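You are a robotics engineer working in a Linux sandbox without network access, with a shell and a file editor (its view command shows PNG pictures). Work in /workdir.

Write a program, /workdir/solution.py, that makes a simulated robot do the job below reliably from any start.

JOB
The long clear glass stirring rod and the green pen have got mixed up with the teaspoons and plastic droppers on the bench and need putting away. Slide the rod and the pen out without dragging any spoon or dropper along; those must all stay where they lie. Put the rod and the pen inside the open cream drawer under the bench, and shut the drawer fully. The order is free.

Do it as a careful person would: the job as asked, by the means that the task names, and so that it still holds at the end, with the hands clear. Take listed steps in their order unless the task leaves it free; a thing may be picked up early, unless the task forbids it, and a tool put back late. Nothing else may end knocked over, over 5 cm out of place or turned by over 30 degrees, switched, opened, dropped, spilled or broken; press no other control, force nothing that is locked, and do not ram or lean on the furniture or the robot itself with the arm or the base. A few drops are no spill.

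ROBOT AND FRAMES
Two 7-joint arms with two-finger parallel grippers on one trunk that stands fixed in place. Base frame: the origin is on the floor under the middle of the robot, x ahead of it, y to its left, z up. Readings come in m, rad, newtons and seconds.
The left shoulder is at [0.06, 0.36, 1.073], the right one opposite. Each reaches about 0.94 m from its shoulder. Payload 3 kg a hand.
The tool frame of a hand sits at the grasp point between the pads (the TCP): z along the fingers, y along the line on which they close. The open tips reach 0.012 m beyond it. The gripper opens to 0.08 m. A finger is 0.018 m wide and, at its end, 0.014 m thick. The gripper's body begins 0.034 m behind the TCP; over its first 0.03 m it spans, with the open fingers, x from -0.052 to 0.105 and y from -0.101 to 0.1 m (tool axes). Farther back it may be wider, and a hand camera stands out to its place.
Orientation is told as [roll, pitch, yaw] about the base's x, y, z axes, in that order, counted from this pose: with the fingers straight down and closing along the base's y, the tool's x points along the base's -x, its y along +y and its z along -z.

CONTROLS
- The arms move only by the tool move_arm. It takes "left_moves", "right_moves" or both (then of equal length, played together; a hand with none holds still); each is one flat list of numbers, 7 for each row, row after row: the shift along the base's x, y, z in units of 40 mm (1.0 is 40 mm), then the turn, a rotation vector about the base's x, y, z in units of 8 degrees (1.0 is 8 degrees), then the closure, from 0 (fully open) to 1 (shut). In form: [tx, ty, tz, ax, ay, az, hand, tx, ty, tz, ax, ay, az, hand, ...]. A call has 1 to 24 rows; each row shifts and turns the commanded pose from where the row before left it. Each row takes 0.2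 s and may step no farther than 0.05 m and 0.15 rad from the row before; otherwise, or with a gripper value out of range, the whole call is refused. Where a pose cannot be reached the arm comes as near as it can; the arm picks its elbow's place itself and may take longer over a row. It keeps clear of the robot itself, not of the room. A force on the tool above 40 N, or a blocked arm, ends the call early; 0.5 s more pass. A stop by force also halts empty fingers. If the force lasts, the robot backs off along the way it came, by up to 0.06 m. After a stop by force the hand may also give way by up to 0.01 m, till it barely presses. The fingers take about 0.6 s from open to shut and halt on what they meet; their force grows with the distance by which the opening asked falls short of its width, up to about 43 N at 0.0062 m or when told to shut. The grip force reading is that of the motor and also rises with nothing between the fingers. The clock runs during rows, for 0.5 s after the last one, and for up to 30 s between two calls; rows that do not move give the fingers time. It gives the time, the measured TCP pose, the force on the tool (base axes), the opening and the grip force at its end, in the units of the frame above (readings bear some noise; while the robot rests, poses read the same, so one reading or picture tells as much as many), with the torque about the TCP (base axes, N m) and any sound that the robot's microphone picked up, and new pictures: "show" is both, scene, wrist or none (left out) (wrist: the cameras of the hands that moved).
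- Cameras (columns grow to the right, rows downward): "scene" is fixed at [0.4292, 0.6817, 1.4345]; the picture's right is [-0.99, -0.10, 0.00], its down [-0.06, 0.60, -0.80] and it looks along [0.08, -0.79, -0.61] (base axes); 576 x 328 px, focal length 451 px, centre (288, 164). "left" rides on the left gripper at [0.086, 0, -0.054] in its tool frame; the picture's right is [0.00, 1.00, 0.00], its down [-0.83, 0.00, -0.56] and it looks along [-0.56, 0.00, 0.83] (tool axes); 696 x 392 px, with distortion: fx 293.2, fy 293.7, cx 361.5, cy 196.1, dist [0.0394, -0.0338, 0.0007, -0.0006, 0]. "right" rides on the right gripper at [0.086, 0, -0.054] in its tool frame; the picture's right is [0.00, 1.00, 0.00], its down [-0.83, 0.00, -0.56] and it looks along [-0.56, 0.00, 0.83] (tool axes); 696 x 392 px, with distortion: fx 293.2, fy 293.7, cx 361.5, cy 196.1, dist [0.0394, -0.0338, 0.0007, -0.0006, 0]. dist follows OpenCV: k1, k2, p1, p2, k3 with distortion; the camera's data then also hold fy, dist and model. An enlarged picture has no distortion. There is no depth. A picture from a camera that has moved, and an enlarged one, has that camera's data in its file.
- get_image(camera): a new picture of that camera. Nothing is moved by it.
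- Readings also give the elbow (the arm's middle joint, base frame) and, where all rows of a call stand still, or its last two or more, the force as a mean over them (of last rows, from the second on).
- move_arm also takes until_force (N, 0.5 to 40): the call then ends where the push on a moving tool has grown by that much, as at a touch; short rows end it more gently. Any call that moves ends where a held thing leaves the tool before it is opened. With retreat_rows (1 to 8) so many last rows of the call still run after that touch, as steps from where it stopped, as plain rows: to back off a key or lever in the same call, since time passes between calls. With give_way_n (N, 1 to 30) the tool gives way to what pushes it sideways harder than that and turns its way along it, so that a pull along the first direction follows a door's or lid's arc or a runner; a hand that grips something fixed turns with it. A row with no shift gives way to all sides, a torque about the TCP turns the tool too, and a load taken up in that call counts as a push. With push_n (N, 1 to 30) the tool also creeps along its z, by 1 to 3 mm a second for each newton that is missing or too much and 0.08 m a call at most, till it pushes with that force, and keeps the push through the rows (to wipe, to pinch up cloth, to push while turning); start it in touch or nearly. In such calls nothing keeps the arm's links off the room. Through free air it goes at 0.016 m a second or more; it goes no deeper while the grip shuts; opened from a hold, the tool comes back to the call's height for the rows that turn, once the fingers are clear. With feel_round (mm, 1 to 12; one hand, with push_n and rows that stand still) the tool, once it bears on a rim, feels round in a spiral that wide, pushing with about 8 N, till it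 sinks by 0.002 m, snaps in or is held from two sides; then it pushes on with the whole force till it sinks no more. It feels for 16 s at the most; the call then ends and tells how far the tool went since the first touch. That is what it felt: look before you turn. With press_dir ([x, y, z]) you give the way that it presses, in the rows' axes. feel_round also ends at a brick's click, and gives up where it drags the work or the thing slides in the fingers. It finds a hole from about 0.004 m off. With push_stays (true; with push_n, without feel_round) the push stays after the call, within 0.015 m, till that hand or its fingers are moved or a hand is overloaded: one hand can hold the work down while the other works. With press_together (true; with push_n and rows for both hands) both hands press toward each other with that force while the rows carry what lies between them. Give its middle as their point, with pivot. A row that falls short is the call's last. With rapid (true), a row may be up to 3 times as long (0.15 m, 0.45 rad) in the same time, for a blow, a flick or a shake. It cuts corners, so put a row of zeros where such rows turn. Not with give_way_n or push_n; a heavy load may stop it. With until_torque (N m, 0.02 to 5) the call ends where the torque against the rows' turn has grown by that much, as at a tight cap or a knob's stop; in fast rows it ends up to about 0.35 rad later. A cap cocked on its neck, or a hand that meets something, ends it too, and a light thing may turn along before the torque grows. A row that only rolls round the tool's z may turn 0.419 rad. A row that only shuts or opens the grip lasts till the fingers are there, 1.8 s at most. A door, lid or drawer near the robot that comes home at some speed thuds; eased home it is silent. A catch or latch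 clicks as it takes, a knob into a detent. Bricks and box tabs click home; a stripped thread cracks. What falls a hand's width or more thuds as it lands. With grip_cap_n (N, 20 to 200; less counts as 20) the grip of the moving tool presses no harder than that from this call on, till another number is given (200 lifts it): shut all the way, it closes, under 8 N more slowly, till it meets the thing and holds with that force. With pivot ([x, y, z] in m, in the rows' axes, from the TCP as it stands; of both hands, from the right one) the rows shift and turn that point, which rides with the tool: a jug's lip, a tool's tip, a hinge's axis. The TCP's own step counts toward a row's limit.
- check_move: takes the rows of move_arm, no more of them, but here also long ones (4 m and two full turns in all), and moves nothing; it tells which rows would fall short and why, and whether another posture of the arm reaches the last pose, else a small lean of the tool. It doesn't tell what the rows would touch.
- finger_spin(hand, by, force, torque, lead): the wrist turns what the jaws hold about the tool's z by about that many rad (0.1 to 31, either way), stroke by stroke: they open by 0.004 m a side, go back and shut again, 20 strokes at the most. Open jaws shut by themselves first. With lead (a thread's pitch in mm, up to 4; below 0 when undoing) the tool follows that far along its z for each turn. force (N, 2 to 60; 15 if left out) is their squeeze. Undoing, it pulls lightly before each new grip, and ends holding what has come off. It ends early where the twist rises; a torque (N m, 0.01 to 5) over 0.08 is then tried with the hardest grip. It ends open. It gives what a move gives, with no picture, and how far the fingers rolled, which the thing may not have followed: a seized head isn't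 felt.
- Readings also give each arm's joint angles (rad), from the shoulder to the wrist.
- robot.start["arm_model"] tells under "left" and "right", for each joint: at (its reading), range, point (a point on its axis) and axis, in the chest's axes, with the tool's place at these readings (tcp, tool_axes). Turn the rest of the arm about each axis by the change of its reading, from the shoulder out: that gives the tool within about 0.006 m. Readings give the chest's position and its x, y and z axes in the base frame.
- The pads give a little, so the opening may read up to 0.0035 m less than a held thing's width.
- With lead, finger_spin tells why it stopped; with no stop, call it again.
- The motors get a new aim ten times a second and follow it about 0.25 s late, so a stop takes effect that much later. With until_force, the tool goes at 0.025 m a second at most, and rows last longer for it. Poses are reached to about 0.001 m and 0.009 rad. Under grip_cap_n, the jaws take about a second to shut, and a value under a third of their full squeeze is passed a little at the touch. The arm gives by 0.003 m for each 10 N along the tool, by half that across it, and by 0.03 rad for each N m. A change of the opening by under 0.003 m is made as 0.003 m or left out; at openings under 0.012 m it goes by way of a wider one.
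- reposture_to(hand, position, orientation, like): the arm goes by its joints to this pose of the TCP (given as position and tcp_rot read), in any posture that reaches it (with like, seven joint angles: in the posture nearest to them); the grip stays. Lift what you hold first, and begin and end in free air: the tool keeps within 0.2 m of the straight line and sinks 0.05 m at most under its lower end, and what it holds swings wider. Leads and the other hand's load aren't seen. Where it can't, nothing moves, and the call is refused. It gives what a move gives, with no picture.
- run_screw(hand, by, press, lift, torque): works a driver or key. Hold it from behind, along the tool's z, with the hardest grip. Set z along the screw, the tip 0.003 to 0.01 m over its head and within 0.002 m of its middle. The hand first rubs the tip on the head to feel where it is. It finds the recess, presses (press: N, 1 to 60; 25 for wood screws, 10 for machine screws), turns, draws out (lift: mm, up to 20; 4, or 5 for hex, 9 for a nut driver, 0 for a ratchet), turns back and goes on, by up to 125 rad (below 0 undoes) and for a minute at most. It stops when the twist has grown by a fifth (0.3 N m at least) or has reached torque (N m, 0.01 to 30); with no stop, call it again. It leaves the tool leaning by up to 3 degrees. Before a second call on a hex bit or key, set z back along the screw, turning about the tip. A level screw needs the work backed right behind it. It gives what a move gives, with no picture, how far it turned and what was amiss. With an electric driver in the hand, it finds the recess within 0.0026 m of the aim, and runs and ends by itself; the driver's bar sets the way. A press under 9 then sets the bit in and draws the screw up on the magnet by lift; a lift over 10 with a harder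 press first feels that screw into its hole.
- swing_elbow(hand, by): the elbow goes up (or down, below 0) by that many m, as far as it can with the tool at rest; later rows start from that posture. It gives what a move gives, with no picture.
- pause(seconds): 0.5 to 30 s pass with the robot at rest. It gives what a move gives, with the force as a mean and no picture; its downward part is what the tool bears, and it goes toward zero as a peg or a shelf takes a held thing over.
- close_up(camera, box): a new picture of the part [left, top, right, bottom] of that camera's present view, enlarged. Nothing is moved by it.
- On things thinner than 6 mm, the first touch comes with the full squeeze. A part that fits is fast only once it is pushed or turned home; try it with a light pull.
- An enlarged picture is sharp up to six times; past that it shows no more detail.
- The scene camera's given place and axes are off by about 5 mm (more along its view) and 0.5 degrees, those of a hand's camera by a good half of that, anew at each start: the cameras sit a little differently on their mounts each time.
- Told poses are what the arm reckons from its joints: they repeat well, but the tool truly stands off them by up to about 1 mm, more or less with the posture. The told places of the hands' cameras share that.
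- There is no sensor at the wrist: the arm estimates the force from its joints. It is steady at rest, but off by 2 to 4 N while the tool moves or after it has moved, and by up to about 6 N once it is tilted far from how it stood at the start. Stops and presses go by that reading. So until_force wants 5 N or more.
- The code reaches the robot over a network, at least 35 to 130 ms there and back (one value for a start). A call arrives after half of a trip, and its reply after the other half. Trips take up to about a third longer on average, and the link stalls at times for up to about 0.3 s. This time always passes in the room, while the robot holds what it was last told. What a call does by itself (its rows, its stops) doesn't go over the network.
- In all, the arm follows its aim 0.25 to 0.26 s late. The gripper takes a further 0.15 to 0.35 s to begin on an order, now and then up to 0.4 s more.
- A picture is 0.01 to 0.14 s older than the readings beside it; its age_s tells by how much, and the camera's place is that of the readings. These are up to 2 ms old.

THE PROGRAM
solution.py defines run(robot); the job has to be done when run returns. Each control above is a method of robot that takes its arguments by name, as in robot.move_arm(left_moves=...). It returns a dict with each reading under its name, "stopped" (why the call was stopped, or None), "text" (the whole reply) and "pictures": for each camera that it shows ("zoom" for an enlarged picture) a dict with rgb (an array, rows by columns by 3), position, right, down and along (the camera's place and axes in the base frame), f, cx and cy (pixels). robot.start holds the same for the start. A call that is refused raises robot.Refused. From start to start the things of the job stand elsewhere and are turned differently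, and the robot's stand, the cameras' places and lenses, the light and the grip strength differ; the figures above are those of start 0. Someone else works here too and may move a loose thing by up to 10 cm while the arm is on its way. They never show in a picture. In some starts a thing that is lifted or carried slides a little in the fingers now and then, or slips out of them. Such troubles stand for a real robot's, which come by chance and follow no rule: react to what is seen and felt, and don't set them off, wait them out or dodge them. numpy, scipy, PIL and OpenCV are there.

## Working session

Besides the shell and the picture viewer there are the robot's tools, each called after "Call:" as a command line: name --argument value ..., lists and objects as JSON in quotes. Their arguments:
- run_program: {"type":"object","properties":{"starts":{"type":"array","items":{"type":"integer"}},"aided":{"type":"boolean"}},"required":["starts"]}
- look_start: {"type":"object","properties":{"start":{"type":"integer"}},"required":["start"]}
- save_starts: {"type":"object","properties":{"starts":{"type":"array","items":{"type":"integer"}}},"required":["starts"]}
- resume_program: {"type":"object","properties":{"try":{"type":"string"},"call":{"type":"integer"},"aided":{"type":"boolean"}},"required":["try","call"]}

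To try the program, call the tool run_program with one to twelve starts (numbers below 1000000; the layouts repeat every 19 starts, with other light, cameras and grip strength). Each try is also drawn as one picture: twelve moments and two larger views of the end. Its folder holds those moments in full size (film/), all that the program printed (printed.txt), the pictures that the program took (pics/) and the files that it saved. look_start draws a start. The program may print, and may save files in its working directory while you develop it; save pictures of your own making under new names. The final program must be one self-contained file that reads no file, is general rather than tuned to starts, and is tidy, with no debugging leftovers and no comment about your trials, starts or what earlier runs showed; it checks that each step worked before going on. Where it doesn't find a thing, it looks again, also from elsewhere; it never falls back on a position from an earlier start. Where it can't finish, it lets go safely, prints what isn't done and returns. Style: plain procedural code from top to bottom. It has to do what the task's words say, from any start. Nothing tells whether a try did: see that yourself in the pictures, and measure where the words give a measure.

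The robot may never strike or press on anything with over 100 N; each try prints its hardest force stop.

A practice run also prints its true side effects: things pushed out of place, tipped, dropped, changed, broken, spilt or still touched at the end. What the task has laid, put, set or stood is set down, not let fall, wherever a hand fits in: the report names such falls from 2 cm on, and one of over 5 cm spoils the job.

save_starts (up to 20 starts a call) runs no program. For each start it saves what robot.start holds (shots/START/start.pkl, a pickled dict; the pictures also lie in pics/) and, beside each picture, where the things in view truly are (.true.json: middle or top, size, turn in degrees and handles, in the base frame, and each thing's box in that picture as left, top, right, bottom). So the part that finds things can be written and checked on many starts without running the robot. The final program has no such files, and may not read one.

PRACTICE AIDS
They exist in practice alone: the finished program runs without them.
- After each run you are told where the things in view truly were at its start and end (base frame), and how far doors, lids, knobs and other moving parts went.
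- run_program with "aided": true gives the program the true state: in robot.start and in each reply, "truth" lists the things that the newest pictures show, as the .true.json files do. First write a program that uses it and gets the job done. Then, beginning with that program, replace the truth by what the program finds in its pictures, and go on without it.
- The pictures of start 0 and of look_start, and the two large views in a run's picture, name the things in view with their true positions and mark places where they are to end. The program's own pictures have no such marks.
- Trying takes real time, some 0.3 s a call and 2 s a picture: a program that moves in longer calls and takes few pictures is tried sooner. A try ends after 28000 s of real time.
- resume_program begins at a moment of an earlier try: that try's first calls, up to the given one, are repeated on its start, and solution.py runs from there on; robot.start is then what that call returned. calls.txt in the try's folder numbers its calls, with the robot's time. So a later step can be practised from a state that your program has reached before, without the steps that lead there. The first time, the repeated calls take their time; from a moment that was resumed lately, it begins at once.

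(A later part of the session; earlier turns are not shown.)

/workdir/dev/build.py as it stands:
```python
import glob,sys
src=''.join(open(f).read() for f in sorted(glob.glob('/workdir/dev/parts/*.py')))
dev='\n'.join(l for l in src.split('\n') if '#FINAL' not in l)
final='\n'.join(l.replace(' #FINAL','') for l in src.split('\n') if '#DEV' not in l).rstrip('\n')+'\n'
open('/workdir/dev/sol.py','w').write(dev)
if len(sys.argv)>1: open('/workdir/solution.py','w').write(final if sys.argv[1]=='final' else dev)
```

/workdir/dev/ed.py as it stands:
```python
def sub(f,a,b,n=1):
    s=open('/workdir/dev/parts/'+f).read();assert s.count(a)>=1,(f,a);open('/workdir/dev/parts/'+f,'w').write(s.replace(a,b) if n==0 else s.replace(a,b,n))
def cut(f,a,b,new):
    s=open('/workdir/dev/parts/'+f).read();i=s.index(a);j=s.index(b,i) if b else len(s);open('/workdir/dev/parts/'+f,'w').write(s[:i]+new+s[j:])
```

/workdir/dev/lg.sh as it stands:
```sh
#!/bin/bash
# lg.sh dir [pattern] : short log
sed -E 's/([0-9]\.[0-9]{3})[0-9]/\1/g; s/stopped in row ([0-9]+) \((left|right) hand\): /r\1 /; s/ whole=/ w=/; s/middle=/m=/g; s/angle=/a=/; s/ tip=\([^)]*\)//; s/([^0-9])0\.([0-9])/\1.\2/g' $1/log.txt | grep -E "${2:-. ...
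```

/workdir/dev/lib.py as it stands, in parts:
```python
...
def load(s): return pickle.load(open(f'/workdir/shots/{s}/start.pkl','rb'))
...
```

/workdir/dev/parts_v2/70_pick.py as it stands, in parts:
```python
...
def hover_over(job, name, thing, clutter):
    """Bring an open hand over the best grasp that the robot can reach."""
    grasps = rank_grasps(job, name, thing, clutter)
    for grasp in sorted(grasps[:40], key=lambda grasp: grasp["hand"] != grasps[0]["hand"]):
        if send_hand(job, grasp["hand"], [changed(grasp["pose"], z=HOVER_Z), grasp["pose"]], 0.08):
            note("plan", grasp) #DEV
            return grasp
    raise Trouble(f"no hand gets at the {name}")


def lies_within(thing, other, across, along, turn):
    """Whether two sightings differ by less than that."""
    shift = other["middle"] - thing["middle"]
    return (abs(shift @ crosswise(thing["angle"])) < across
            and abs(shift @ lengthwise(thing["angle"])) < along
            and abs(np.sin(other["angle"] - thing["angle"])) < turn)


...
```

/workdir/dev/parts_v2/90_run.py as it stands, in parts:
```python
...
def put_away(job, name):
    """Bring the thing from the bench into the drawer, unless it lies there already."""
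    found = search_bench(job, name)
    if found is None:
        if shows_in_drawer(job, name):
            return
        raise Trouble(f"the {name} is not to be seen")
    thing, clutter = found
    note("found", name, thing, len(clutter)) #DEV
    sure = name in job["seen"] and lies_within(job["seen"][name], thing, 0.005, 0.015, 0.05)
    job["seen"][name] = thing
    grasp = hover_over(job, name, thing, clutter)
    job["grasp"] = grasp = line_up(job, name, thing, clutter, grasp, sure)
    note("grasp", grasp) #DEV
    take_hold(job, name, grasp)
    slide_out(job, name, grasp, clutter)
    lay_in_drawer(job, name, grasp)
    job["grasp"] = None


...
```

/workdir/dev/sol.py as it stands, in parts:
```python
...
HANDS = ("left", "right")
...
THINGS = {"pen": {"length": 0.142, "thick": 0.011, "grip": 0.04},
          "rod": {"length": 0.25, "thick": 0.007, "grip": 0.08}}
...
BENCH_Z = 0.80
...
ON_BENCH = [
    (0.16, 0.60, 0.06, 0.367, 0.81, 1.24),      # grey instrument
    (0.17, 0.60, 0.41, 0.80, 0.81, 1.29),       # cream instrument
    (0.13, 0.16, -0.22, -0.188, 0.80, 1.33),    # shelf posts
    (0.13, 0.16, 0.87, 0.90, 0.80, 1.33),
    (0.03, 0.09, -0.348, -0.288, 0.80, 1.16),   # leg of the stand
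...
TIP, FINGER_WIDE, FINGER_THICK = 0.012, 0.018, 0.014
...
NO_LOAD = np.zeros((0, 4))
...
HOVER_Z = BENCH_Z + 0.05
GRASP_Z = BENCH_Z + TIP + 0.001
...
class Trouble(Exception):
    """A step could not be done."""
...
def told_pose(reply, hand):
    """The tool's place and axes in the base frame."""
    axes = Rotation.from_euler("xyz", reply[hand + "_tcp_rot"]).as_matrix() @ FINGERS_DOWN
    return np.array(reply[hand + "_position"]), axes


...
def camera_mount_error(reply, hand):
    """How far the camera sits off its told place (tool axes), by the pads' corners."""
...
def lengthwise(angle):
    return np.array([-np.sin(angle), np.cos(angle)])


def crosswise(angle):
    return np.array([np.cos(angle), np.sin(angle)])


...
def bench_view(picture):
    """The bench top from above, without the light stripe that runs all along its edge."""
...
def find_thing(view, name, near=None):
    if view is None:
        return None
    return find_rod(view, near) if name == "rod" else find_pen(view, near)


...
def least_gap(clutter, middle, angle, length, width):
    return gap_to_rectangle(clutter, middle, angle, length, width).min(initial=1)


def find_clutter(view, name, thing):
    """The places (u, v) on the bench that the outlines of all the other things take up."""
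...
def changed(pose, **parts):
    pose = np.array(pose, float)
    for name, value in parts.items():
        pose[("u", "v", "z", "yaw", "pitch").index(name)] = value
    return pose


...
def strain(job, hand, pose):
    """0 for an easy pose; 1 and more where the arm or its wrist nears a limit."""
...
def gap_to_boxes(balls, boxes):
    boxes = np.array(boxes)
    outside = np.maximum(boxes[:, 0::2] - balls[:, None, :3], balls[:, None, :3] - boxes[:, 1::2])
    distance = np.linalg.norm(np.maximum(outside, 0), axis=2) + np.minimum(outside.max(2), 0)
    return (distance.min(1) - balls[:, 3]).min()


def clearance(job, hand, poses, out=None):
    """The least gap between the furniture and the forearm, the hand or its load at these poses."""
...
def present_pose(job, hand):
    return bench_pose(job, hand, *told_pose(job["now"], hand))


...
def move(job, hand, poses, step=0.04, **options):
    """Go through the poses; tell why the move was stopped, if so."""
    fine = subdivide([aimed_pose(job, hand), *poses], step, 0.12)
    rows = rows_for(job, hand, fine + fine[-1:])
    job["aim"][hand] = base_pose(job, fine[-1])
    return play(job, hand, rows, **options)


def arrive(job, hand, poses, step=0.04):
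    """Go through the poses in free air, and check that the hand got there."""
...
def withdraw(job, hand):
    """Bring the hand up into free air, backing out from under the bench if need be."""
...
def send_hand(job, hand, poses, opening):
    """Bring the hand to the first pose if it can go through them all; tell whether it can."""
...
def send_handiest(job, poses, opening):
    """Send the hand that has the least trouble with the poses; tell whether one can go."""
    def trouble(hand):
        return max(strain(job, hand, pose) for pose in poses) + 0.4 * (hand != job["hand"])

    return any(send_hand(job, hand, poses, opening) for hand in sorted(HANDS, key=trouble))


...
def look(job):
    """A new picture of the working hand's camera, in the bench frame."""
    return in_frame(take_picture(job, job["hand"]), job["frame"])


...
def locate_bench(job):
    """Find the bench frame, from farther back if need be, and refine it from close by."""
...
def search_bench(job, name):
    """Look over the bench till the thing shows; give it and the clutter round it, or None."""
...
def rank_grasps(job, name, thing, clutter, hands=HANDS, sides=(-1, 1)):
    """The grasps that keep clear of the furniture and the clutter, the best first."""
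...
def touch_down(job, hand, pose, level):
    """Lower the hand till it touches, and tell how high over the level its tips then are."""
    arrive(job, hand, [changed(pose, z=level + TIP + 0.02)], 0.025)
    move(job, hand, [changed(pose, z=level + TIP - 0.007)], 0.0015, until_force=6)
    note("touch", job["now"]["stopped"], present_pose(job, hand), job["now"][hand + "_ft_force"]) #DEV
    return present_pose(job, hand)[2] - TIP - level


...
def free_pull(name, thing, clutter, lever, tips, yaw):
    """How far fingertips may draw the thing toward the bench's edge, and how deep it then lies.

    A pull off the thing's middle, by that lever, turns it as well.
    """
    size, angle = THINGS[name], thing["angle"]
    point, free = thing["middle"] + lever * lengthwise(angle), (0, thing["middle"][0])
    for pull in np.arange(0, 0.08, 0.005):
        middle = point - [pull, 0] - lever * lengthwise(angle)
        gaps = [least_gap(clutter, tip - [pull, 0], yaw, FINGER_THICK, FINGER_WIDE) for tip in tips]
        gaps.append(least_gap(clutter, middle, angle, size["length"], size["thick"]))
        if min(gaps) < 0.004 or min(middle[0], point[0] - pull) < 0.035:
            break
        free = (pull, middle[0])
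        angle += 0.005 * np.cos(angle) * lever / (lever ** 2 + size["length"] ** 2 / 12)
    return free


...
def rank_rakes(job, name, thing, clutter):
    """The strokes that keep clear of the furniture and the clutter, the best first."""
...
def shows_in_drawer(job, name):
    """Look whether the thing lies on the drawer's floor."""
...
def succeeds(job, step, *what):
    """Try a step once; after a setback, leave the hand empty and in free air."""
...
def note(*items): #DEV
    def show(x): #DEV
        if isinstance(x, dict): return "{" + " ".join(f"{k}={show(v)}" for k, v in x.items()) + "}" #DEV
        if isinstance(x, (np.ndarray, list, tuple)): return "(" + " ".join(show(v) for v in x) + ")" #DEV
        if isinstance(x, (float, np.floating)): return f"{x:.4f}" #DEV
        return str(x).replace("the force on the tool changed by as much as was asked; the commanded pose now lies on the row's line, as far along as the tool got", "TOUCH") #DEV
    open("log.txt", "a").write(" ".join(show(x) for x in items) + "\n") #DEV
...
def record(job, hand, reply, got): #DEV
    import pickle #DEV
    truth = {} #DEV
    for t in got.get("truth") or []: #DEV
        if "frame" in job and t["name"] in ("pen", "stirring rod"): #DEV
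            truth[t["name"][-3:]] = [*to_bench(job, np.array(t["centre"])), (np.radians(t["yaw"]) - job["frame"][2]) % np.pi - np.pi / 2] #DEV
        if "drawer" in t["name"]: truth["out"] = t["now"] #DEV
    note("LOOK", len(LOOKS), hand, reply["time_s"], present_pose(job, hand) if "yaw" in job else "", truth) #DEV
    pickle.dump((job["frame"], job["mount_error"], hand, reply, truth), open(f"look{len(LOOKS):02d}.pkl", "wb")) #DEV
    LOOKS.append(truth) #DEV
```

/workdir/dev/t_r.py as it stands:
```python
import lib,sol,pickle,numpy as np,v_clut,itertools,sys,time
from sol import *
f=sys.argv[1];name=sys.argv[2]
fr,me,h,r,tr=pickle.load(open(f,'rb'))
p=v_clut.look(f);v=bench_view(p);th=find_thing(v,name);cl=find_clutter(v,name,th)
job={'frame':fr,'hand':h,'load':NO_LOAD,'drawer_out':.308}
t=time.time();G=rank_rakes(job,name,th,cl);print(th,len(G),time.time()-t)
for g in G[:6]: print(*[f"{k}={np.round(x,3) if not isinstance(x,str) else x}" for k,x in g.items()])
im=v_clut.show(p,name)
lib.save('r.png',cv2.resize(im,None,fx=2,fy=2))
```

View /workdir/dev/r.png

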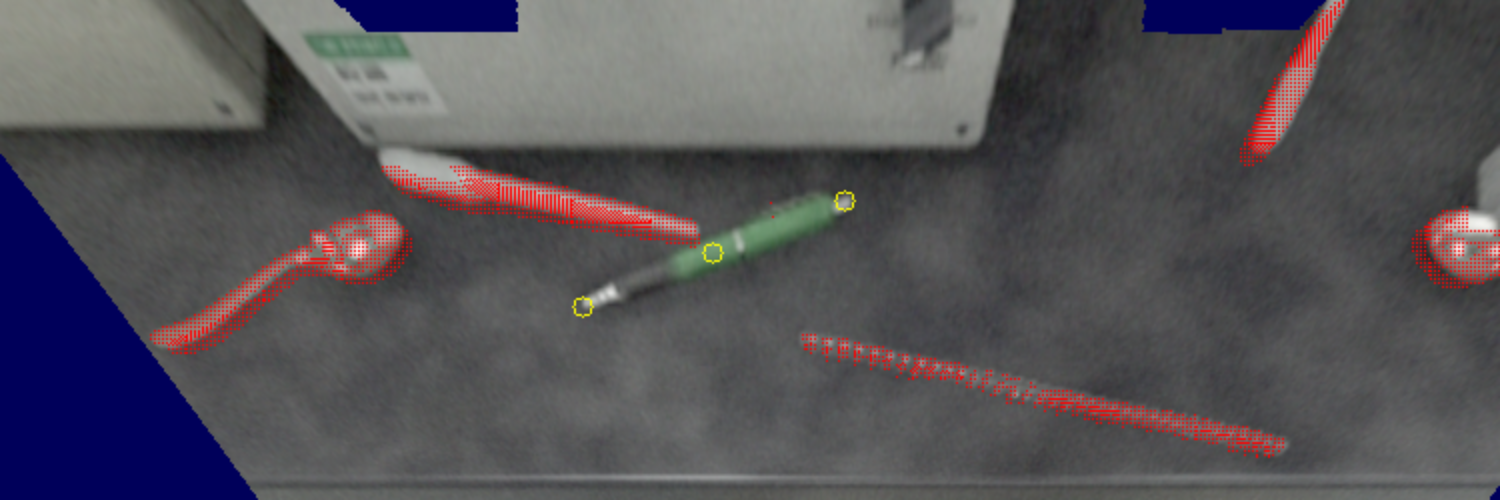

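```bash
cd /workdir/dev; nproc; python3 - <<'E'
from ed import *
sub('75_rake.py','''    for pull in np.arange(0, 0.08, 0.005):
        middle = point - [pull, 0] - lever * lengthwise(angle)
        gaps = [least_gap(clutter, tip - [pull, 0], yaw, FINGER_THICK, FINGER_WIDE) for tip in tips]
        gaps.append(least_gap(clutter, middle, angle, size["length"], size["thick"]))
        if min(gaps) < 0.004 or min(middle[0], point[0] - pull) < 0.035:
            break
''','''    needed = min(0.004, least_gap(clutter, thing["middle"], angle, size["length"], size["thick"]))
    for pull in np.arange(0, 0.08, 0.005):
        middle = point - [pull, 0] - lever * lengthwise(angle)
        gaps = [least_gap(clutter, tip - [pull, 0], yaw, FINGER_THICK, FINGER_WIDE) for tip in tips]
        gap = least_gap(clutter, middle, angle, size["length"], size["thick"])
        if min(gaps) < 0.003 or gap < needed - 0.001 or min(middle[0], point[0] - pull) < 0.035:
            break
''')
E
python3 build.py; cat > t_mv.py <<'E'
import lib,sol,pickle,numpy as np,v_clut,glob,sys,re,os
from sol import *
from multiprocessing import Pool
def layouts():
    if os.path.exists('lay.pkl'): return pickle.load(open('lay.pkl','rb'))
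    out={}
    for d in sorted(glob.glob('../runs/01[67]_*')):
        s=int(d.split('start')[1])%19;k=None
        for l in open(d+'/log.txt'):
            if l.startswith('LOOK'): k=int(l.split()[1])
            if l.startswith('found'):
                name=l.split()[1]
                if (s,name) in out: continue
                f=f'{d}/look{k:02d}.pkl';fr=pickle.load(open(f,'rb'))[0]
                v=bench_view(v_clut.look(f));th=find_thing(v,name)
                if th: out[s,name]=(fr,th,find_clutter(v,name,th))
    pickle.dump(out,open('lay.pkl','wb'));return out
L=layouts()
def moves(key,n=24):
    fr,th,cl=L[key];rng=np.random.default_rng(key[0]);sz=THINGS[key[1]];res=[]
    for _ in range(4000):
        a=rng.uniform(0,2*np.pi);m=th['middle']+rng.uniform(.03,.1)*np.array([np.cos(a),np.sin(a)])
        pts=m+np.outer(np.linspace(-.5,.5,21)*sz['length'],lengthwise(th['angle']))
        balls=np.c_[pts,np.full(21,.812),np.full(21,.005)]
        if m[0]<.012 or gap_to_boxes(balls,ON_BENCH)<0 or least_gap(cl,m,th['angle'],sz['length'],sz['thick'])<=0: continue
        res.append({'middle':m,'angle':th['angle']})
        if len(res)==n: break
    return res
def job_of(key): return {'frame':L[key][0],'hand':'left','load':NO_LOAD,'drawer_out':.305}
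def first(key):
    return [(key,t) for t in moves(key) if not rank_grasps(job_of(key),key[1],t,L[key][2])]
def second(a):
    key,t=a;R=rank_rakes(job_of(key),key[1],t,L[key][2]);return R[0] if R else None
if __name__=='__main__':
    with Pool() as p:
        if os.path.exists('bad.pkl') and len(sys.argv)<2: bad=pickle.load(open('bad.pkl','rb'))
        else: bad=sum(p.map(first,sorted(L)),[]);pickle.dump(bad,open('bad.pkl','wb'))
        R=p.map(second,bad)
    for n in ('pen','rod'): print(n,'no grasp',sum(k[1]==n for k,t in bad),'of',24*sum(k[1]==n for k in L),'raked',sum(k[1]==n and r is not None for (k,t),r in zip(bad,R)))
    pickle.dump(R,open('rk.pkl','wb'))
    for n in ('pen','rod'):
        for ok in (0,1): print(n,'raked' if ok else 'left',' '.join(f"{k[0]}:{t['middle'][0]*1000:.0f},{t['middle'][1]*1000:.0f}" for (k,t),r in zip(bad,R) if k[1]==n and (r is not None)==ok))
E
export OMP_NUM_THREADS=1; time python3 t_mv.py
```

```text
2
pen no grasp 116 of 456 raked 32
rod no grasp 42 of 456 raked 27
pen left 0:142,279 0:131,237 0:133,289 0:139,269 0:110,225 1:132,342 1:70,331 3:152,356 3:132,370 3:126,339 3:132,338 3:63,298 4:113,328 5:68,238 6:127,312 6:137,347 6:151,324 6:136,354 6:131,321 6:72,287 6:146,311 6:70,289 6:70,278 6:116,262 6:64,287 7:77,332 7:111,280 7:33,218 7:78,337 7:78,334 9:120,323 10:73,303 10:140,332 10:133,375 10:69,293 10:150,326 11:133,469 11:118,379 11:140,437 11:137,457 12:109,347 12:78,376 12:122,303 12:129,383 12:136,358 12:75,335 12:68,372 12:76,347 12:134,367 12:78,369 12:70,356 12:129,349 13:139,425 13:137,327 13:121,371 13:140,424 13:140,350 13:138,339 13:67,324 13:131,360 14:128,355 14:136,380 14:147,390 14:143,423 14:132,379 14:128,387 14:132,448 14:131,400 15:123,318 15:73,329 15:96,239 16:116,274 16:135,361 16:148,312 16:115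,269 16:124,320 16:142,380 18:122,414 18:131,376 18:76,449 18:144,393 18:127,394 18:131,437 18:124,419
pen raked 0:73,288 0:63,255 0:67,257 0:73,191 0:74,266 1:72,324 4:68,260 5:72,298 5:66,254 5:62,280 7:67,315 7:68,302 8:67,383 9:64,298 9:64,272 10:70,273 13:72,335 13:64,340 13:71,349 16:65,241 16:71,289 17:72,215 17:46,218 17:65,221 17:91,251 17:78,204 17:81,200 17:89,202 17:77,220 17:64,213 17:64,211 17:98,188
rod left 4:143,118 4:133,185 5:144,75 5:144,54 5:125,91 5:88,55 7:95,116 8:127,123 11:107,249 11:104,257 12:139,142 14:143,139 14:140,172 16:134,111 18:120,146
rod raked 0:102,115 0:107,133 1:146,22 2:236,-86 3:150,106 7:94,97 8:67,185 8:75,180 10:78,162 10:137,116 10:76,182 11:95,220 11:105,238 11:94,168 11:87,147 11:93,182 12:147,117 12:78,131 14:68,167 14:125,104 14:133,129 14:66,180 14:70,170 16:123,124 17:112,93 18:82,233 18:69,252
real	4m20.551s
user	7m46.051s
sys	0m3.386s
```

```bash
cd /workdir/dev; cat > t_mv2.py <<'E'
import re,glob,pickle,numpy as np,sol
from sol import *
L=pickle.load(open('lay.pkl','rb'));seen=set()
for d in sorted(glob.glob('../runs/0*_*')):
    if '/015_' in d: continue
    try: log=open(d+'/log.txt').read()
    except: continue
    s=int(d.split('start')[1].split('_')[0])
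    for name in ('pen','rod'):
        F=[np.array(list(map(float,m))) for m in re.findall(r'found %s \{middle=\((\S+) (\S+)\) angle=(\S+)'%name,log)]
        for a,b in zip(F,F[1:]):
            if np.linalg.norm(a[:2]-b[:2])>.02 and (s,name) not in seen and (s%19,name) in L:
                seen.add((s,name));cl=L[s%19,name][2];sz=THINGS[name]
                print(s,name,'from',a[:2].round(3),'by',(b-a).round(3),'|%.3f|'%np.linalg.norm((b-a)[:2]),'to u %.3f'%b[0],'gap %.3f'%least_gap(cl,b[:2],b[2],sz['length'],sz['thick']))
E
python3 t_mv2.py
```

```text
16 pen from [0.053 0.339] by [-0.018  0.073  0.008] |0.075| to u 0.035 gap 0.017
2 pen from [0.047 0.102] by [-0.015 -0.064  0.011] |0.066| to u 0.032 gap 0.051
7 pen from [0.025 0.314] by [ 0.018 -0.057 -0.003] |0.059| to u 0.043 gap 0.018
4 pen from [0.022 0.347] by [0.039 0.054 0.003] |0.067| to u 0.061 gap 0.008
8 pen from [0.02  0.342] by [0.028 0.057 0.015] |0.063| to u 0.048 gap 0.027
18 rod from [0.03 0.18] by [0.025 0.076 0.009] |0.080| to u 0.055 gap 0.001
105 pen from [0.053 0.338] by [-0.029  0.059 -0.007] |0.065| to u 0.025 gap 0.026
106 pen from [0.053 0.423] by [-0.017  0.055 -0.001] |0.058| to u 0.036 gap 0.015
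107 rod from [0.051 0.105] by [-0.038  0.082 -0.009] |0.090| to u 0.014 gap 0.061
108 pen from [0.054 0.38 ] by [-0.027  0.024  0.004] |0.036| to u 0.027 gap 0.032
110 pen from [0.031 0.307] by [ 0.004  0.055 -0.008] |0.055| to u 0.035 gap 0.030
1119 rod from [0.044 0.029] by [ 0.05   0.033 -0.013] |0.060| to u 0.094 gap 0.017
112 pen from [0.05  0.249] by [ 0.064 -0.056  0.005] |0.085| to u 0.114 gap 0.000
113 pen from [0.054 0.427] by [-0.017  0.027 -0.01 ] |0.032| to u 0.037 gap 0.021
114 pen from [0.043 0.28 ] by [-0.015  0.086  0.003] |0.088| to u 0.028 gap 0.026
115 pen from [0.054 0.361] by [-0.006 -0.089  0.026] |0.089| to u 0.048 gap 0.025
3121 pen from [0.02  0.279] by [ 0.01  -0.072  0.009] |0.072| to u 0.029 gap 0.010
```

```bash
cd /workdir/dev; cat > exp2.py <<'E'

def run(robot):
    start = robot.start
    job = {"robot": robot, "now": start, "hand": "left", "grasp": None, "load": NO_LOAD,
           "seen": {}, "drawer_out": 0.25, "opening": dict.fromkeys(HANDS, 0.08),
           "mount_error": {hand: camera_mount_error(start, hand) for hand in HANDS}}
    locate_bench(job)
    for name,along,off,pull in (("pen",-0.01,0.0,0.012),("pen",-0.01,0.0,0.03),("rod",0.0,0.0,0.012),("rod",0.0,0.0,0.03)):
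        thing,clutter=search_bench(job,name);note("found",name,thing)
        pitch=-.25;finger=-1 if name=="rod" else 1;op=0.08 if name=="rod" else 0
        tip=thing["middle"]+along*lengthwise(thing["angle"])+[off,0]
        place=tip+[TIP*np.sin(pitch),0]
        pose=np.array([*place,GRASP_Z+.002,0,pitch])
        assert send_handiest(job,[changed(pose,z=HOVER_Z),pose],op)
        hand=job["hand"]
        note("h",touch_down(job,hand,pose,BENCH_Z))
        here=present_pose(job,hand)
        move(job,hand,[here-[pull,0,0,0,0]],0.002,push_n=7,press_dir=[0,0,-1])
        note("drag",here,present_pose(job,hand),job["now"][hand+"_ft_force"],[l for l in job["now"]["text"].split("\n") if not l.startswith(("left", "right", "chest", "time"))])
        job["aim"][hand]=told_pose(job["now"],hand)
        withdraw(job,hand)
    search_bench(job,"rod")
E
python3 build.py; cat sol.py exp2.py > ../solution.py
```

```text
(no output)
```

Call:
run_program --starts '[101]' --aided true

```text
start 101: the program ran to its end; ended at 67 s after 52 calls; force stops 0; side effects: none; picture: runs/018_start101/film.png
truly, at the start (base frame, m): stirring rod middle [0.62, -0.1, 0.803], turned -90.0 degrees; valves drawer middle [0.51, -0.17, 0.622], slid to 0.25 (shut 0.0, open 0.38); pen middle [0.62, 0.15, 0.805], turned -90.0 degrees; teaspoon middle [0.67, 0.01, 0.807], turned -80.0 degrees; dropper middle [0.775, -0.164, 0.807], turned 14.0 degrees; dropper middle [0.67, 0.18, 0.807], turned -100.0 degrees; teaspoon middle [0.625, -0.32, 0.807], turned 70.0 degrees; teaspoon middle [0.625, 0.31, 0.807], turned -70.0 degrees; left instrument stand zero dial middle [0.74, -0.017, 1.174], turned to 120.0 degrees (shut 0.0, open 240.0); left instrument stand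 flow dial middle [0.72, -0.072, 0.86], turned to 0.0 degrees (shut 0.0, open 240.0); left instrument stand range dial middle [0.74, -0.072, 1.174], turned to 0.0 degrees (shut 0.0, open 240.0); bottle cap middle [0.74, -0.696, 0.963], turned -90.0 degrees; lab bottle middle [0.74, -0.696, 0.892], turned -90.0 degrees
truly, at the end (base frame, m): stirring rod middle [0.601, -0.1, 0.803], turned -90.0 degrees; valves drawer middle [0.51, -0.17, 0.622], slid to 0.25 (shut 0.0, open 0.38); pen middle [0.608, 0.15, 0.805], turned -87.0 degrees; teaspoon middle [0.67, 0.01, 0.807], turned -80.0 degrees; dropper middle [0.775, -0.164, 0.807], turned 14.0 degrees; left instrument stand flow dial middle [0.72, -0.072, 0.86], turned to 0.0 degrees (shut 0.0, open 240.0); left instrument stand zero dial middle [0.74, -0.017, 1.174], turned to 120.0 degrees (shut 0.0, open 240.0); left instrument stand range dial middle [0.74, -0.072, 1.174], turned to 0.0 degrees (shut 0.0, open 240.0); dropper middle [0.67, 0.18, 0.807], turned -100.0 degrees; teaspoon middle [0.625, -0.32, 0.807], turned 70.0 degrees; teaspoon middle [0.625, 0.31, 0.807], turned -70.0 degrees; supply box middle [0.712, -0.085, 0.61], turned -96.0 degrees
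truly, parts that move: valves drawer slides from 0 (shut) to 380 (open) mm: 250 at the start, 250 to 250 on the way, 250 at the end; left instrument stand zero dial turns from 0 (shut) to 240 (open) degrees: 120 at the start, 120 to 120 on the way, 120 at the end; left instrument stand flow dial turns from 0 (shut) to 240 (open) degrees: 0 at the start, 0 to 0 on the way, 0 at the end; left instrument stand range dial turns from 0 (shut) to 240 (open) degrees: 0 at the start, 0 to 0 on the way, 0 at the end
```

```bash
cd /workdir/dev; grep -E "LOOK|found|^h|drag|MISS" ../runs/018_start101/log.txt | sed -E 's/([^0-9])0\./\1./g; s/ tip=.*//; s/ out=[0-9.]+//' | cut -c1-230
```

```text
LOOK 0 left 5.0000 (-.0305 .1295 1.0001 .0009 -.1190) {rod=(.0504 .0694 .8030 .0027) pen=(.0497 .3194 .8050 .0027)}
LOOK 1 left 6.3000 (-.0298 .1299 1.0001 -.0005 -.1190) {rod=(.0495 .0687 .8030 .0015) pen=(.0492 .3187 .8050 .0015)}
LOOK 2 left 9.1000 (-.0296 .3222 .9996 -.0005 -.1190) {rod=(.0495 .0687 .8030 .0015) pen=(.0492 .3187 .8050 .0015)}
found pen {middle=(.0526 .3181) angle=-.0363
h .0104
drag (.0500 .3076 .8224 .0025 -.2480) (.0389 .3075 .8214 .0008 -.2570) (.7000 -.3000 6.3000) ()
MISS None (-.0019 .0002 -.0040 -.0005 .0070) (-.0319 .1302 .9960 -.0005 -.1130) (.5480 .2620 .1710 1.9510 -.1570 .8520 .8080) .0796 ()
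LOOK 3 left 21.5000 (-.0300 .1301 .9999 -.0007 -.1220) {rod=(.0495 .0687 .8030 .0015) pen=(.0502 .3187 .8050 .0015)}
LOOK 4 left 24.1000 (-.0296 .3225 .9999 -.0010 -.1220) {rod=(.0495 .0687 .8030 .0015) pen=(.0502 .3187 .8050 .0015)}
found pen {middle=(.0534 .3180) angle=-.0319
h .0104
drag (.0506 .3083 .8224 .0043 -.2510) (.0203 .3086 .8185 .0043 -.2530) (-.8000 -.4000 3.7000) ()
LOOK 5 left 37.4000 (-.0302 .1295 .9979 -.0071 -.1200) {rod=(.0495 .0687 .8030 .0015) pen=(.0372 .3187 .8050 .0539)}
found rod {middle=(.0504 .0704) angle=.0000 whole=True score=.4339}
h .0075
drag (.0481 .0703 .8195 -.0030 -.2480) (.0367 .0704 .8178 -.0030 -.2530) (-.2000 1.1000 7.5000) ()
MISS None (-.0008 -.0000 -.0043 .0027 .0020) (-.0308 .1300 .9957 .0027 -.1180) (.5990 .2580 .1150 1.9570 -.1360 .8380 .7960) .0801 ()
LOOK 6 left 51.1000 (-.0301 .1306 1.0002 -.0072 -.1190) {rod=(.0435 .0687 .8030 .0015) pen=(.0372 .3187 .8050 .0539)}
found rod {middle=(.0435 .0695) angle=.0000 whole=True score=.4385}
h .0072
drag (.0407 .0696 .8192 -.0030 -.2530) (.0134 .0700 .8141 -.0005 -.2500) (3.9000 1.8000 8.0000) ()
MISS None (-.0027 -.0006 -.0038 -.0051 .0010) (-.0327 .1294 .9962 -.0051 -.1190) (.6090 .2580 .1100 1.9550 -.1450 .8460 .7990) .0801 ()
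LOOK 7 left 66.9000 (-.0308 .1304 .9992 .0015 -.1170) {rod=(.0305 .0687 .8030 .0015) pen=(.0372 .3187 .8050 .0539)}
```

```bash
cd /workdir/dev; cat > parts/75_rake.py <<'E'
# ---------------------------------------------------------------- drawing a thing nearer
# A stroke is a dict: hand, pose, and the pull from there toward the bench's edge.

def free_pull(name, thing, clutter, lever, tips, yaw):
    """How far the fingertips may draw the thing; a pull by a lever off its middle turns it too."""
    size, angle = THINGS[name], thing["angle"]
    point, free = thing["middle"] + lever * lengthwise(angle), 0
    needed = min(0.004, least_gap(clutter, thing["middle"], angle, size["length"], size["thick"]))
    for pull in np.arange(0, 0.055, 0.01):
        middle = point - [pull, 0] - lever * lengthwise(angle)
        gaps = [least_gap(clutter, tip - [pull, 0], yaw, FINGER_THICK, FINGER_WIDE) for tip in tips]
        gap = least_gap(clutter, middle, angle, size["length"], size["thick"])
        if min(gaps) < 0.003 or gap < needed - 0.001 or min(middle[0], point[0] - pull) < 0.025:
            break
        free = pull
        angle += 0.01 * np.cos(angle) * lever / (lever ** 2 + size["length"] ** 2 / 12)
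    return free


def rate_stroke(job, name, thing, clutter, hand, along, finger, yaw, pitch, behind):
    """The stroke of an open hand with one finger behind the thing (1) or on top of it (0)."""
    size, middle, angle = THINGS[name], thing["middle"], thing["angle"]
    span = size["thick"] + np.abs(crosswise(angle - yaw)) @ [FINGER_WIDE, FINGER_THICK]
    tip = middle + along * lengthwise(angle) + behind * (span / 2 + 0.002) * crosswise(angle)
    other = tip + finger * (0.08 + FINGER_THICK) * lengthwise(yaw)
    place = (tip + other) / 2 + TIP * np.sin(pitch) * crosswise(yaw)
    pose = np.array([*place, GRASP_Z + 0.002, yaw, pitch])
    both = least_gap(other[None], middle + [0.02, 0], angle, size["length"], 0.06) == 0
    lever = along + both * (other - tip) @ lengthwise(angle) / 2
    pull = free_pull(name, thing, clutter, lever, (tip, other), yaw)
    effort = strain(job, hand, pose)
    if pull < 0.025 or effort > 1:
        return None
    room = clearance(job, hand, [pose, pose + [0, 0, 0.018, 0, 0]])
    if room < 0.003:
        return None
    cost = ((max(0, 0.012 - room) / 0.006) ** 2 + 3 * (1 - behind) - 30 * pull + effort ** 2
            + (lever / size["length"] / 0.25) ** 2 + 0.5 * (hand != job["hand"]))
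    return {"hand": hand, "pose": pose, "pull": pull, "cost": cost} #FINAL
    return {"hand": hand, "pose": pose, "pull": pull, "cost": cost, "along": along, "room": room, "lever": lever, "behind": behind} #DEV


def rank_strokes(job, name, thing, clutter):
    """The strokes that keep clear of the furniture and the clutter, the best first."""
    half = THINGS[name]["length"] / 2
    nearby = clutter[np.linalg.norm(clutter - thing["middle"], axis=1) < half + 0.11]
    choices = itertools.product(HANDS, np.linspace(0.018 - half, half - 0.018, 9), (-1, 1),
                                (-0.3, -0.15, 0, 0.15, 0.3), (-0.25, -0.4), (1, 0.55, 0.2, -0.15))
    strokes = [rate_stroke(job, name, thing, nearby, *choice) for choice in choices]
    return sorted(filter(None, strokes), key=lambda stroke: stroke["cost"])


def draw_nearer(job, name, thing, clutter):
    """Draw a thing that lies too deep to be gripped toward the bench's edge, with a fingertip."""
    for stroke in rank_strokes(job, name, thing, clutter)[:40]:
        hand, pose = stroke["hand"], stroke["pose"]
        front = pose + [-stroke["pull"], 0, 0.018, 0, 0]
        if send_hand(job, hand, [changed(front, z=HOVER_Z), front, pose], 0.08):
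            note("stroke", stroke) #DEV
            arrive(job, hand, [front])
            if touch_down(job, hand, pose, BENCH_Z) > 0.017:
                raise Trouble(f"the finger did not come down by the {name}")
            end = changed(present_pose(job, hand), u=front[0])
            move(job, hand, [end], 0.0025, push_n=7, press_dir=[0, 0, -1])
            move(job, hand, [front, changed(front, z=HOVER_Z)], 0.01)
            job["aim"][hand] = told_pose(job["now"], hand)
            return
    raise Trouble(f"no hand gets at the {name}")


E
python3 - <<'E'
from ed import *
sub('70_pick.py','''    """Bring an open hand over the best grasp that the robot can reach."""''','''    """Bring an open hand over the best grasp that the robot can reach; give it, or None."""''')
sub('70_pick.py','''            return grasp
    raise Trouble(f"no hand gets at the {name}")''','''            return grasp
    return None''')
cut('90_run.py','    found = search_bench(job, name)','    job["grasp"] = grasp = line_up','''    for _ in range(4):
        found = search_bench(job, name)
        if found is None:
            if shows_in_drawer(job, name):
                return
            raise Trouble(f"the {name} is not to be seen")
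        thing, clutter = found
        note("found", name, thing, len(clutter)) #DEV
        sure = name in job["seen"] and lies_within(job["seen"][name], thing, 0.005, 0.015, 0.05)
        job["seen"][name] = thing
        grasp = hover_over(job, name, thing, clutter)
        if grasp:
            break
        draw_nearer(job, name, thing, clutter)
    else:
        raise Trouble(f"the {name} still lies too deep to be gripped")
''')
E
python3 build.py; sed -i 's/rank_rakes/rank_strokes/' t_r.py t_mv.py; export OMP_NUM_THREADS=1; python3 t_r.py ../runs/017_start112/look05.pkl pen; time python3 t_mv.py
```

```text
{'middle': array([0.11355452, 0.19354089]), 'angle': np.float64(0.3794721760671693), 'tip': array([-0.37043025,  0.92886029]), 'whole': np.True_} 13 1.185408353805542
hand=left pose=[ 0.083  0.261  0.815  0.3   -0.4  ] pull=0.05 cost=2.527 along=0.026 room=0.014 lever=0.026 behind=-0.15
hand=left pose=[ 0.084  0.275  0.815  0.3   -0.4  ] pull=0.03 cost=2.784 along=0.04 room=0.014 lever=0.04 behind=0.2
hand=left pose=[ 0.09   0.263  0.815  0.15  -0.4  ] pull=0.05 cost=2.829 along=0.026 room=0.009 lever=0.026 behind=-0.15
hand=left pose=[ 0.091  0.278  0.815  0.15  -0.4  ] pull=0.03 cost=3.264 along=0.04 room=0.008 lever=0.04 behind=0.2
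hand=left pose=[ 0.085  0.261  0.815  0.3   -0.25 ] pull=0.05 cost=3.798 along=0.026 room=0.005 lever=0.026 behind=-0.15
hand=left pose=[ 0.078  0.273  0.815  0.3   -0.4  ] pull=0.03 cost=3.839 along=0.04 room=0.016 lever=0.04 behind=-0.15
pen no grasp 116 of 456 raked 53
rod no grasp 42 of 456 raked 30
pen left 0:142,279 0:131,237 0:133,289 0:139,269 1:132,342 3:152,356 3:132,370 3:126,339 3:132,338 4:113,328 6:127,312 6:137,347 6:151,324 6:136,354 6:131,321 6:146,311 6:116,262 7:111,280 7:33,218 9:120,323 10:140,332 10:133,375 10:150,326 11:133,469 11:118,379 11:137,457 12:109,347 12:122,303 12:129,383 12:136,358 12:134,367 12:129,349 13:139,425 13:137,327 13:121,371 13:140,424 13:140,350 13:138,339 13:131,360 14:128,355 14:136,380 14:147,390 14:143,423 14:132,379 14:128,387 14:132,448 14:131,400 15:123,318 15:96,239 16:116,274 16:135,361 16:148,312 16:115,269 16:124,320 16:142,380 17:64,213 17:64,211 18:122,414 18:131,376 18:144,393 18:127,394 18:131,437 18:124,419
pen raked 0:73,288 0:63,255 0:67,257 0:110,225 0:73,191 0:74,266 1:70,331 1:72,324 3:63,298 4:68,260 5:72,298 5:66,254 5:62,280 5:68,238 6:72,287 6:70,289 6:70,278 6:64,287 7:67,315 7:77,332 7:68,302 7:78,337 7:78,334 8:67,383 9:64,298 9:64,272 10:73,303 10:70,273 10:69,293 11:140,437 12:78,376 12:75,335 12:68,372 12:76,347 12:78,369 12:70,356 13:72,335 13:64,340 13:71,349 13:67,324 15:73,329 16:65,241 16:71,289 17:72,215 17:46,218 17:65,221 17:91,251 17:78,204 17:81,200 17:89,202 17:77,220 17:98,188 18:76,449
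rod left 4:143,118 4:133,185 5:144,75 5:144,54 5:125,91 12:139,142 14:125,104 14:143,139 14:140,172 16:134,111 16:123,124 18:120,146
rod raked 0:102,115 0:107,133 1:146,22 2:236,-86 3:150,106 5:88,55 7:94,97 7:95,116 8:67,185 8:127,123 8:75,180 10:78,162 10:137,116 10:76,182 11:95,220 11:107,249 11:105,238 11:94,168 11:87,147 11:93,182 11:104,257 12:147,117 12:78,131 14:68,167 14:133,129 14:66,180 14:70,170 17:112,93 18:82,233 18:69,252
real	2m24.058s
user	4m41.277s
sys	0m0.106s
```

```bash
cd /workdir/dev; ls parts; python3 build.py dev; python3 lint.py; grep -c "def run" ../solution.py; grep -n "def draw_nearer" ../solution.py
```

```text
10_head.py
20_camera.py
30_bench.py
40_things.py
50_room.py
60_move.py
70_pick.py
75_rake.py
80_drawer.py
90_run.py
99_dev.py
1221 lines
unused run
undefined []
[] []
1
1011:def draw_nearer(job, name, thing, clutter):
```

Call:
run_program --starts '[112]' --aided true

```text
start 112: the program ran to its end; ended at 180 s after 111 calls; force stops 0; side effects: none; picture: runs/019_start112/film.png
truly, at the start (base frame, m): stirring rod middle [0.569, 0.441, 0.803], turned -58.0 degrees; valves drawer middle [0.516, 0.347, 0.622], slid to 0.25 (shut 0.0, open 0.38); pen middle [0.419, 0.6, 0.805], turned 157.0 degrees; teaspoon middle [0.768, 0.66, 0.807], turned -138.0 degrees; dropper middle [0.801, 0.473, 0.807], turned 17.0 degrees; left instrument stand zero dial middle [0.571, 0.617, 1.174], turned to 120.0 degrees (shut 0.0, open 240.0); left instrument stand range dial middle [0.61, 0.578, 1.174], turned to 0.0 degrees (shut 0.0, open 240.0); left instrument stand flow dial middle [0.595, 0.564, 0.86], turned to 0.0 degrees (shut 0.0, open 240.0); dropper middle [0.46, 0.686, 0.807], turned -55.0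 degrees; teaspoon middle [0.336, 0.746, 0.807], turned -25.0 degrees; teaspoon middle [0.781, 0.301, 0.807], turned 115.0 degrees
truly, at the end (base frame, m): valves drawer middle [0.693, 0.523, 0.622], slid to -0.0 (shut 0.0, open 0.38); teaspoon middle [0.768, 0.66, 0.807], turned -138.0 degrees; dropper middle [0.801, 0.473, 0.807], turned 17.0 degrees; left instrument stand flow dial middle [0.595, 0.564, 0.86], turned to 0.0 degrees (shut 0.0, open 240.0); left instrument stand range dial middle [0.61, 0.578, 1.174], turned to 0.0 degrees (shut 0.0, open 240.0); teaspoon middle [0.781, 0.301, 0.807], turned 115.0 degrees; left instrument stand zero dial middle [0.571, 0.617, 1.174], turned to 120.0 degrees (shut 0.0, open 240.0)
truly, parts that move: valves drawer slides from 0 (shut) to 380 (open) mm: 250 at the start, -0 to 289.5 on the way, -0 at the end; left instrument stand zero dial turns from 0 (shut) to 240 (open) degrees: 120 at the start, 120 to 120 on the way, 120 at the end; left instrument stand range dial turns from 0 (shut) to 240 (open) degrees: 0 at the start, 0 to 0 on the way, 0 at the end; left instrument stand flow dial turns from 0 (shut) to 240 (open) degrees: 0 at the start, 0 to 0 on the way, 0 at the end; eluents cupboard door turns from 0 (shut) to 100 (open) degrees: 0 at the start, 0 to 0 on the way, 0 at the end
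Setback: the pen no longer lies where it was seen.
Setback: no hand gets at the pen.
Setback: no hand gets at the pen.
The rod and the pen are in the drawer, and the drawer is shut.
```

```bash
cd /workdir/dev; ./lg.sh ../runs/019_start112 "found|plan|stroke|TROUBLE|LOOK|touch|MISS|slide|check|grasp" 190 | sed -E 's/rod=\([^)]*\) //; s/out=[0-9.]+ //' | sed -n '4,40p'
```

```text
LOOK 3 left 23.200 (-.030 .129 .999 .002 -.121) {pen=(.049 .247 .805 .388)}
found pen {m=(.049 .249) a=.378 w=True} 3708
plan {name=pen hand=left side=-1 pose=(.015 .278 .813 -1.192 .000) opening=.069 room=.015 gap=.057 aside=.021 m=-.040 cost=2.269}
LOOK 4 left 27.200 (.015 .278 .850 -1.191 .005) {pen=(.088 .171 .805 .388)}
TROUBLE the pen no longer lies where it was seen 27.200 (.015 .278 .850 -1.191 .005) .079 ()
LOOK 5 left 31.700 (-.029 .128 1.000 .001 -.120) {pen=(.089 .170 .805 .388)}
found pen {m=(.089 .170) a=.390 w=True} 3632
stroke {hand=left pose=(.077 .244 .815 .300 -.400) pull=.030 cost=-.329 along=.026 room=.016 lever=.026 behind=1}
touch r14 TOUCH (.077 .243 .815 .302 -.403) (-1.700 -1.700 1.000)
LOOK 6 left 49.000 (-.030 .129 .999 -.002 -.120) {pen=(.073 .165 .805 .650)}
found pen {m=(.073 .164) a=.661 w=True} 3608
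TROUBLE no hand gets at the pen 49.000 (-.030 .129 .999 -.002 -.120) .079 ()
LOOK 7 left 53.800 (-.030 .129 1.000 -.000 -.120) {pen=(.073 .165 .805 .650)}
found pen {m=(.074 .164) a=.662 w=True} 3680
TROUBLE no hand gets at the pen 53.800 (-.030 .129 1.000 -.000 -.120) .079 ()
LOOK 8 left 57.800 (-.030 .129 1.000 -.000 -.120) {pen=(.073 .165 .805 .650)}
found rod {m=(.043 .026) a=-.231 w=True score=.496} 3516
plan {name=rod hand=left side=-1 pose=(.043 .026 .813 -1.802 .000) opening=.023 room=.029 gap=.089 aside=0 m=-.000 cost=.000}
LOOK 9 left 63.900 (.043 .026 .849 -1.801 .002) {pen=(.073 .165 .805 .650)}
LOOK 10 left 65.500 (.044 .027 .849 -1.790 .002) {pen=(.073 .165 .805 .650)}
grasp {name=rod hand=left side=-1 pose=(.044 .026 .813 -1.789 .000) opening=.023 room=.028 gap=.088 aside=0 m=-.000 cost=.000}
touch r15 TOUCH (.044 .026 .812 -1.790 .002) (-1.200 -.200 .000)
slide (-.025 .000) (.005 .012 .012)
touch r15 TOUCH (-.119 -.000 .596 -1.575 -.002) (.300 .900 2.100)
LOOK 11 left 98.800 (-.031 .131 1.000 .003 -.120) {pen=(.073 .165 .805 .650)}
found pen {m=(.074 .164) a=.660 w=True} 2958
plan {name=pen hand=left side=-1 pose=(.024 .176 .813 -.910 .000) opening=.080 room=.013 gap=.047 aside=.032 m=-.040 cost=4.021}
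LOOK 12 left 102.500 (.023 .177 .849 -.903 .002) {pen=(.073 .165 .805 .650)}
LOOK 13 left 103.900 (.025 .171 .849 -.901 .002) {pen=(.073 .165 .805 .650)}
grasp {name=pen hand=left side=-1 pose=(.026 .171 .813 -.906 .000) opening=.080 room=.011 gap=.045 aside=.032 m=-.040 cost=4.511}
touch r16 TOUCH (.025 .172 .812 -.901 .002) (-1.000 .600 1.100)
slide (-.006 .007) (.012 .010 .012)
touch r15 TOUCH (-.095 .059 .595 -1.565 .003) (-.400 .700 1.100)
LOOK 14 left 138.700 (-.200 .050 .970 -.006 .148) {pen=(-.096 .020 .588 .004)}
LOOK 15 left 140.000 (-.200 .050 .970 -.006 .148) {pen=(-.096 .020 .588 .004)}
check True True
LOOK 16 left 142.300 (-.200 .050 .970 -.006 .148) {pen=(-.096 .020 .588 .004)}
```

```bash
cd /workdir/dev; grep -nE " (2[6-9]|3[0-2])\.[0-9] s" ../runs/017_start112/calls.txt | cut -c1-80; cat > exp3.py <<'E'

def run(robot):
    import pickle
    fr,me,h,r,tr=pickle.load(open("/workdir/runs/017_start112/look05.pkl","rb"))
    start = robot.start
    job = {"robot": robot, "now": start, "hand": "left", "grasp": None, "load": NO_LOAD,
           "seen": {}, "drawer_out": 0.288, "opening": dict.fromkeys(HANDS, 0.08), "mount_error": me, "frame": fr}
    job["aim"] = {hand: told_pose(job["now"], hand) for hand in HANDS}
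    job["yaw"] = {hand: -job["frame"][2] for hand in HANDS}
    undone=set(THINGS)
    for name in [*THINGS, *THINGS]:
        if name in undone and any(succeeds(job, put_away, name) for _ in range(3)):
            undone.remove(name)
    note("check", shows_in_drawer(job, "pen"), shows_in_drawer(job, "rod"))
    print(undone)
E
python3 - <<'E'
import pickle,numpy as np
fr,me,h,r,tr=pickle.load(open("/workdir/runs/017_start112/look05.pkl","rb"))
s=open('/workdir/dev/exp3.py').read()
s=s.replace('''    import pickle
    fr,me,h,r,tr=pickle.load(open("/workdir/runs/017_start112/look05.pkl","rb"))
''',f'''    fr=np.array({list(map(float,fr))});me={{"left":np.array({list(map(float,me["left"]))}),"right":np.array({list(map(float,me["right"]))})}}
''')
open('/workdir/dev/exp3.py','w').write(s)
E
cat sol.py exp3.py > ../solution.py
```

```text
21:21 27.4 s move_arm
22:22 27.5 s get_image
23:23 29.1 s move_arm
24:24 29.2 s check_move
25:25 32.2 s move_arm
26:26 32.2 s get_image
```

Call:
resume_program --try "017_start112" --call 25 --aided true

```text
start 112: the program ran to its end; ended at 148 s after 72 calls; force stops 0; side effects: none; picture: runs/020_start112/film.png
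truly, at the start (base frame, m): stirring rod middle [0.569, 0.441, 0.803], turned -58.0 degrees; valves drawer middle [0.516, 0.347, 0.622], slid to 0.25 (shut 0.0, open 0.38); pen middle [0.419, 0.6, 0.805], turned 157.0 degrees; teaspoon middle [0.768, 0.66, 0.807], turned -138.0 degrees; dropper middle [0.801, 0.473, 0.807], turned 17.0 degrees; left instrument stand zero dial middle [0.571, 0.617, 1.174], turned to 120.0 degrees (shut 0.0, open 240.0); left instrument stand range dial middle [0.61, 0.578, 1.174], turned to 0.0 degrees (shut 0.0, open 240.0); left instrument stand flow dial middle [0.595, 0.564, 0.86], turned to 0.0 degrees (shut 0.0, open 240.0); dropper middle [0.46, 0.686, 0.807], turned -55.0 degrees; teaspoon middle [0.336, 0.746, 0.807], turned -25.0 degrees; teaspoon middle [0.781, 0.301, 0.807], turned 115.0 degrees
truly, at the end (base frame, m): stirring rod middle [0.465, 0.303, 0.586], turned -42.0 degrees; valves drawer middle [0.489, 0.319, 0.622], slid to 0.2883 (shut 0.0, open 0.38); pen middle [0.473, 0.338, 0.588], turned 135.0 degrees; teaspoon middle [0.768, 0.66, 0.807], turned -138.0 degrees; dropper middle [0.801, 0.473, 0.807], turned 17.0 degrees; left instrument stand flow dial middle [0.595, 0.564, 0.86], turned to 0.0 degrees (shut 0.0, open 240.0); left instrument stand range dial middle [0.61, 0.578, 1.174], turned to 0.0 degrees (shut 0.0, open 240.0); teaspoon middle [0.781, 0.301, 0.807], turned 115.0 degrees; left instrument stand zero dial middle [0.571, 0.617, 1.174], turned to 120.0 degrees (shut 0.0, open 240.0)
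truly, parts that move: valves drawer slides from 0 (shut) to 380 (open) mm: 250 at the start, 250 to 288.3 on the way, 288.3 at the end; left instrument stand zero dial turns from 0 (shut) to 240 (open) degrees: 120 at the start, 120 to 120 on the way, 120 at the end; left instrument stand range dial turns from 0 (shut) to 240 (open) degrees: 0 at the start, 0 to 0 on the way, 0 at the end; left instrument stand flow dial turns from 0 (shut) to 240 (open) degrees: 0 at the start, 0 to 0 on the way, 0 at the end; eluents cupboard door turns from 0 (shut) to 100 (open) degrees: 0 at the start, 0 to 0 on the way, 0 at the end
Setback: no hand gets at the pen.
Setback: no hand gets at the pen.
Setback: no hand gets at the pen.
set()
```

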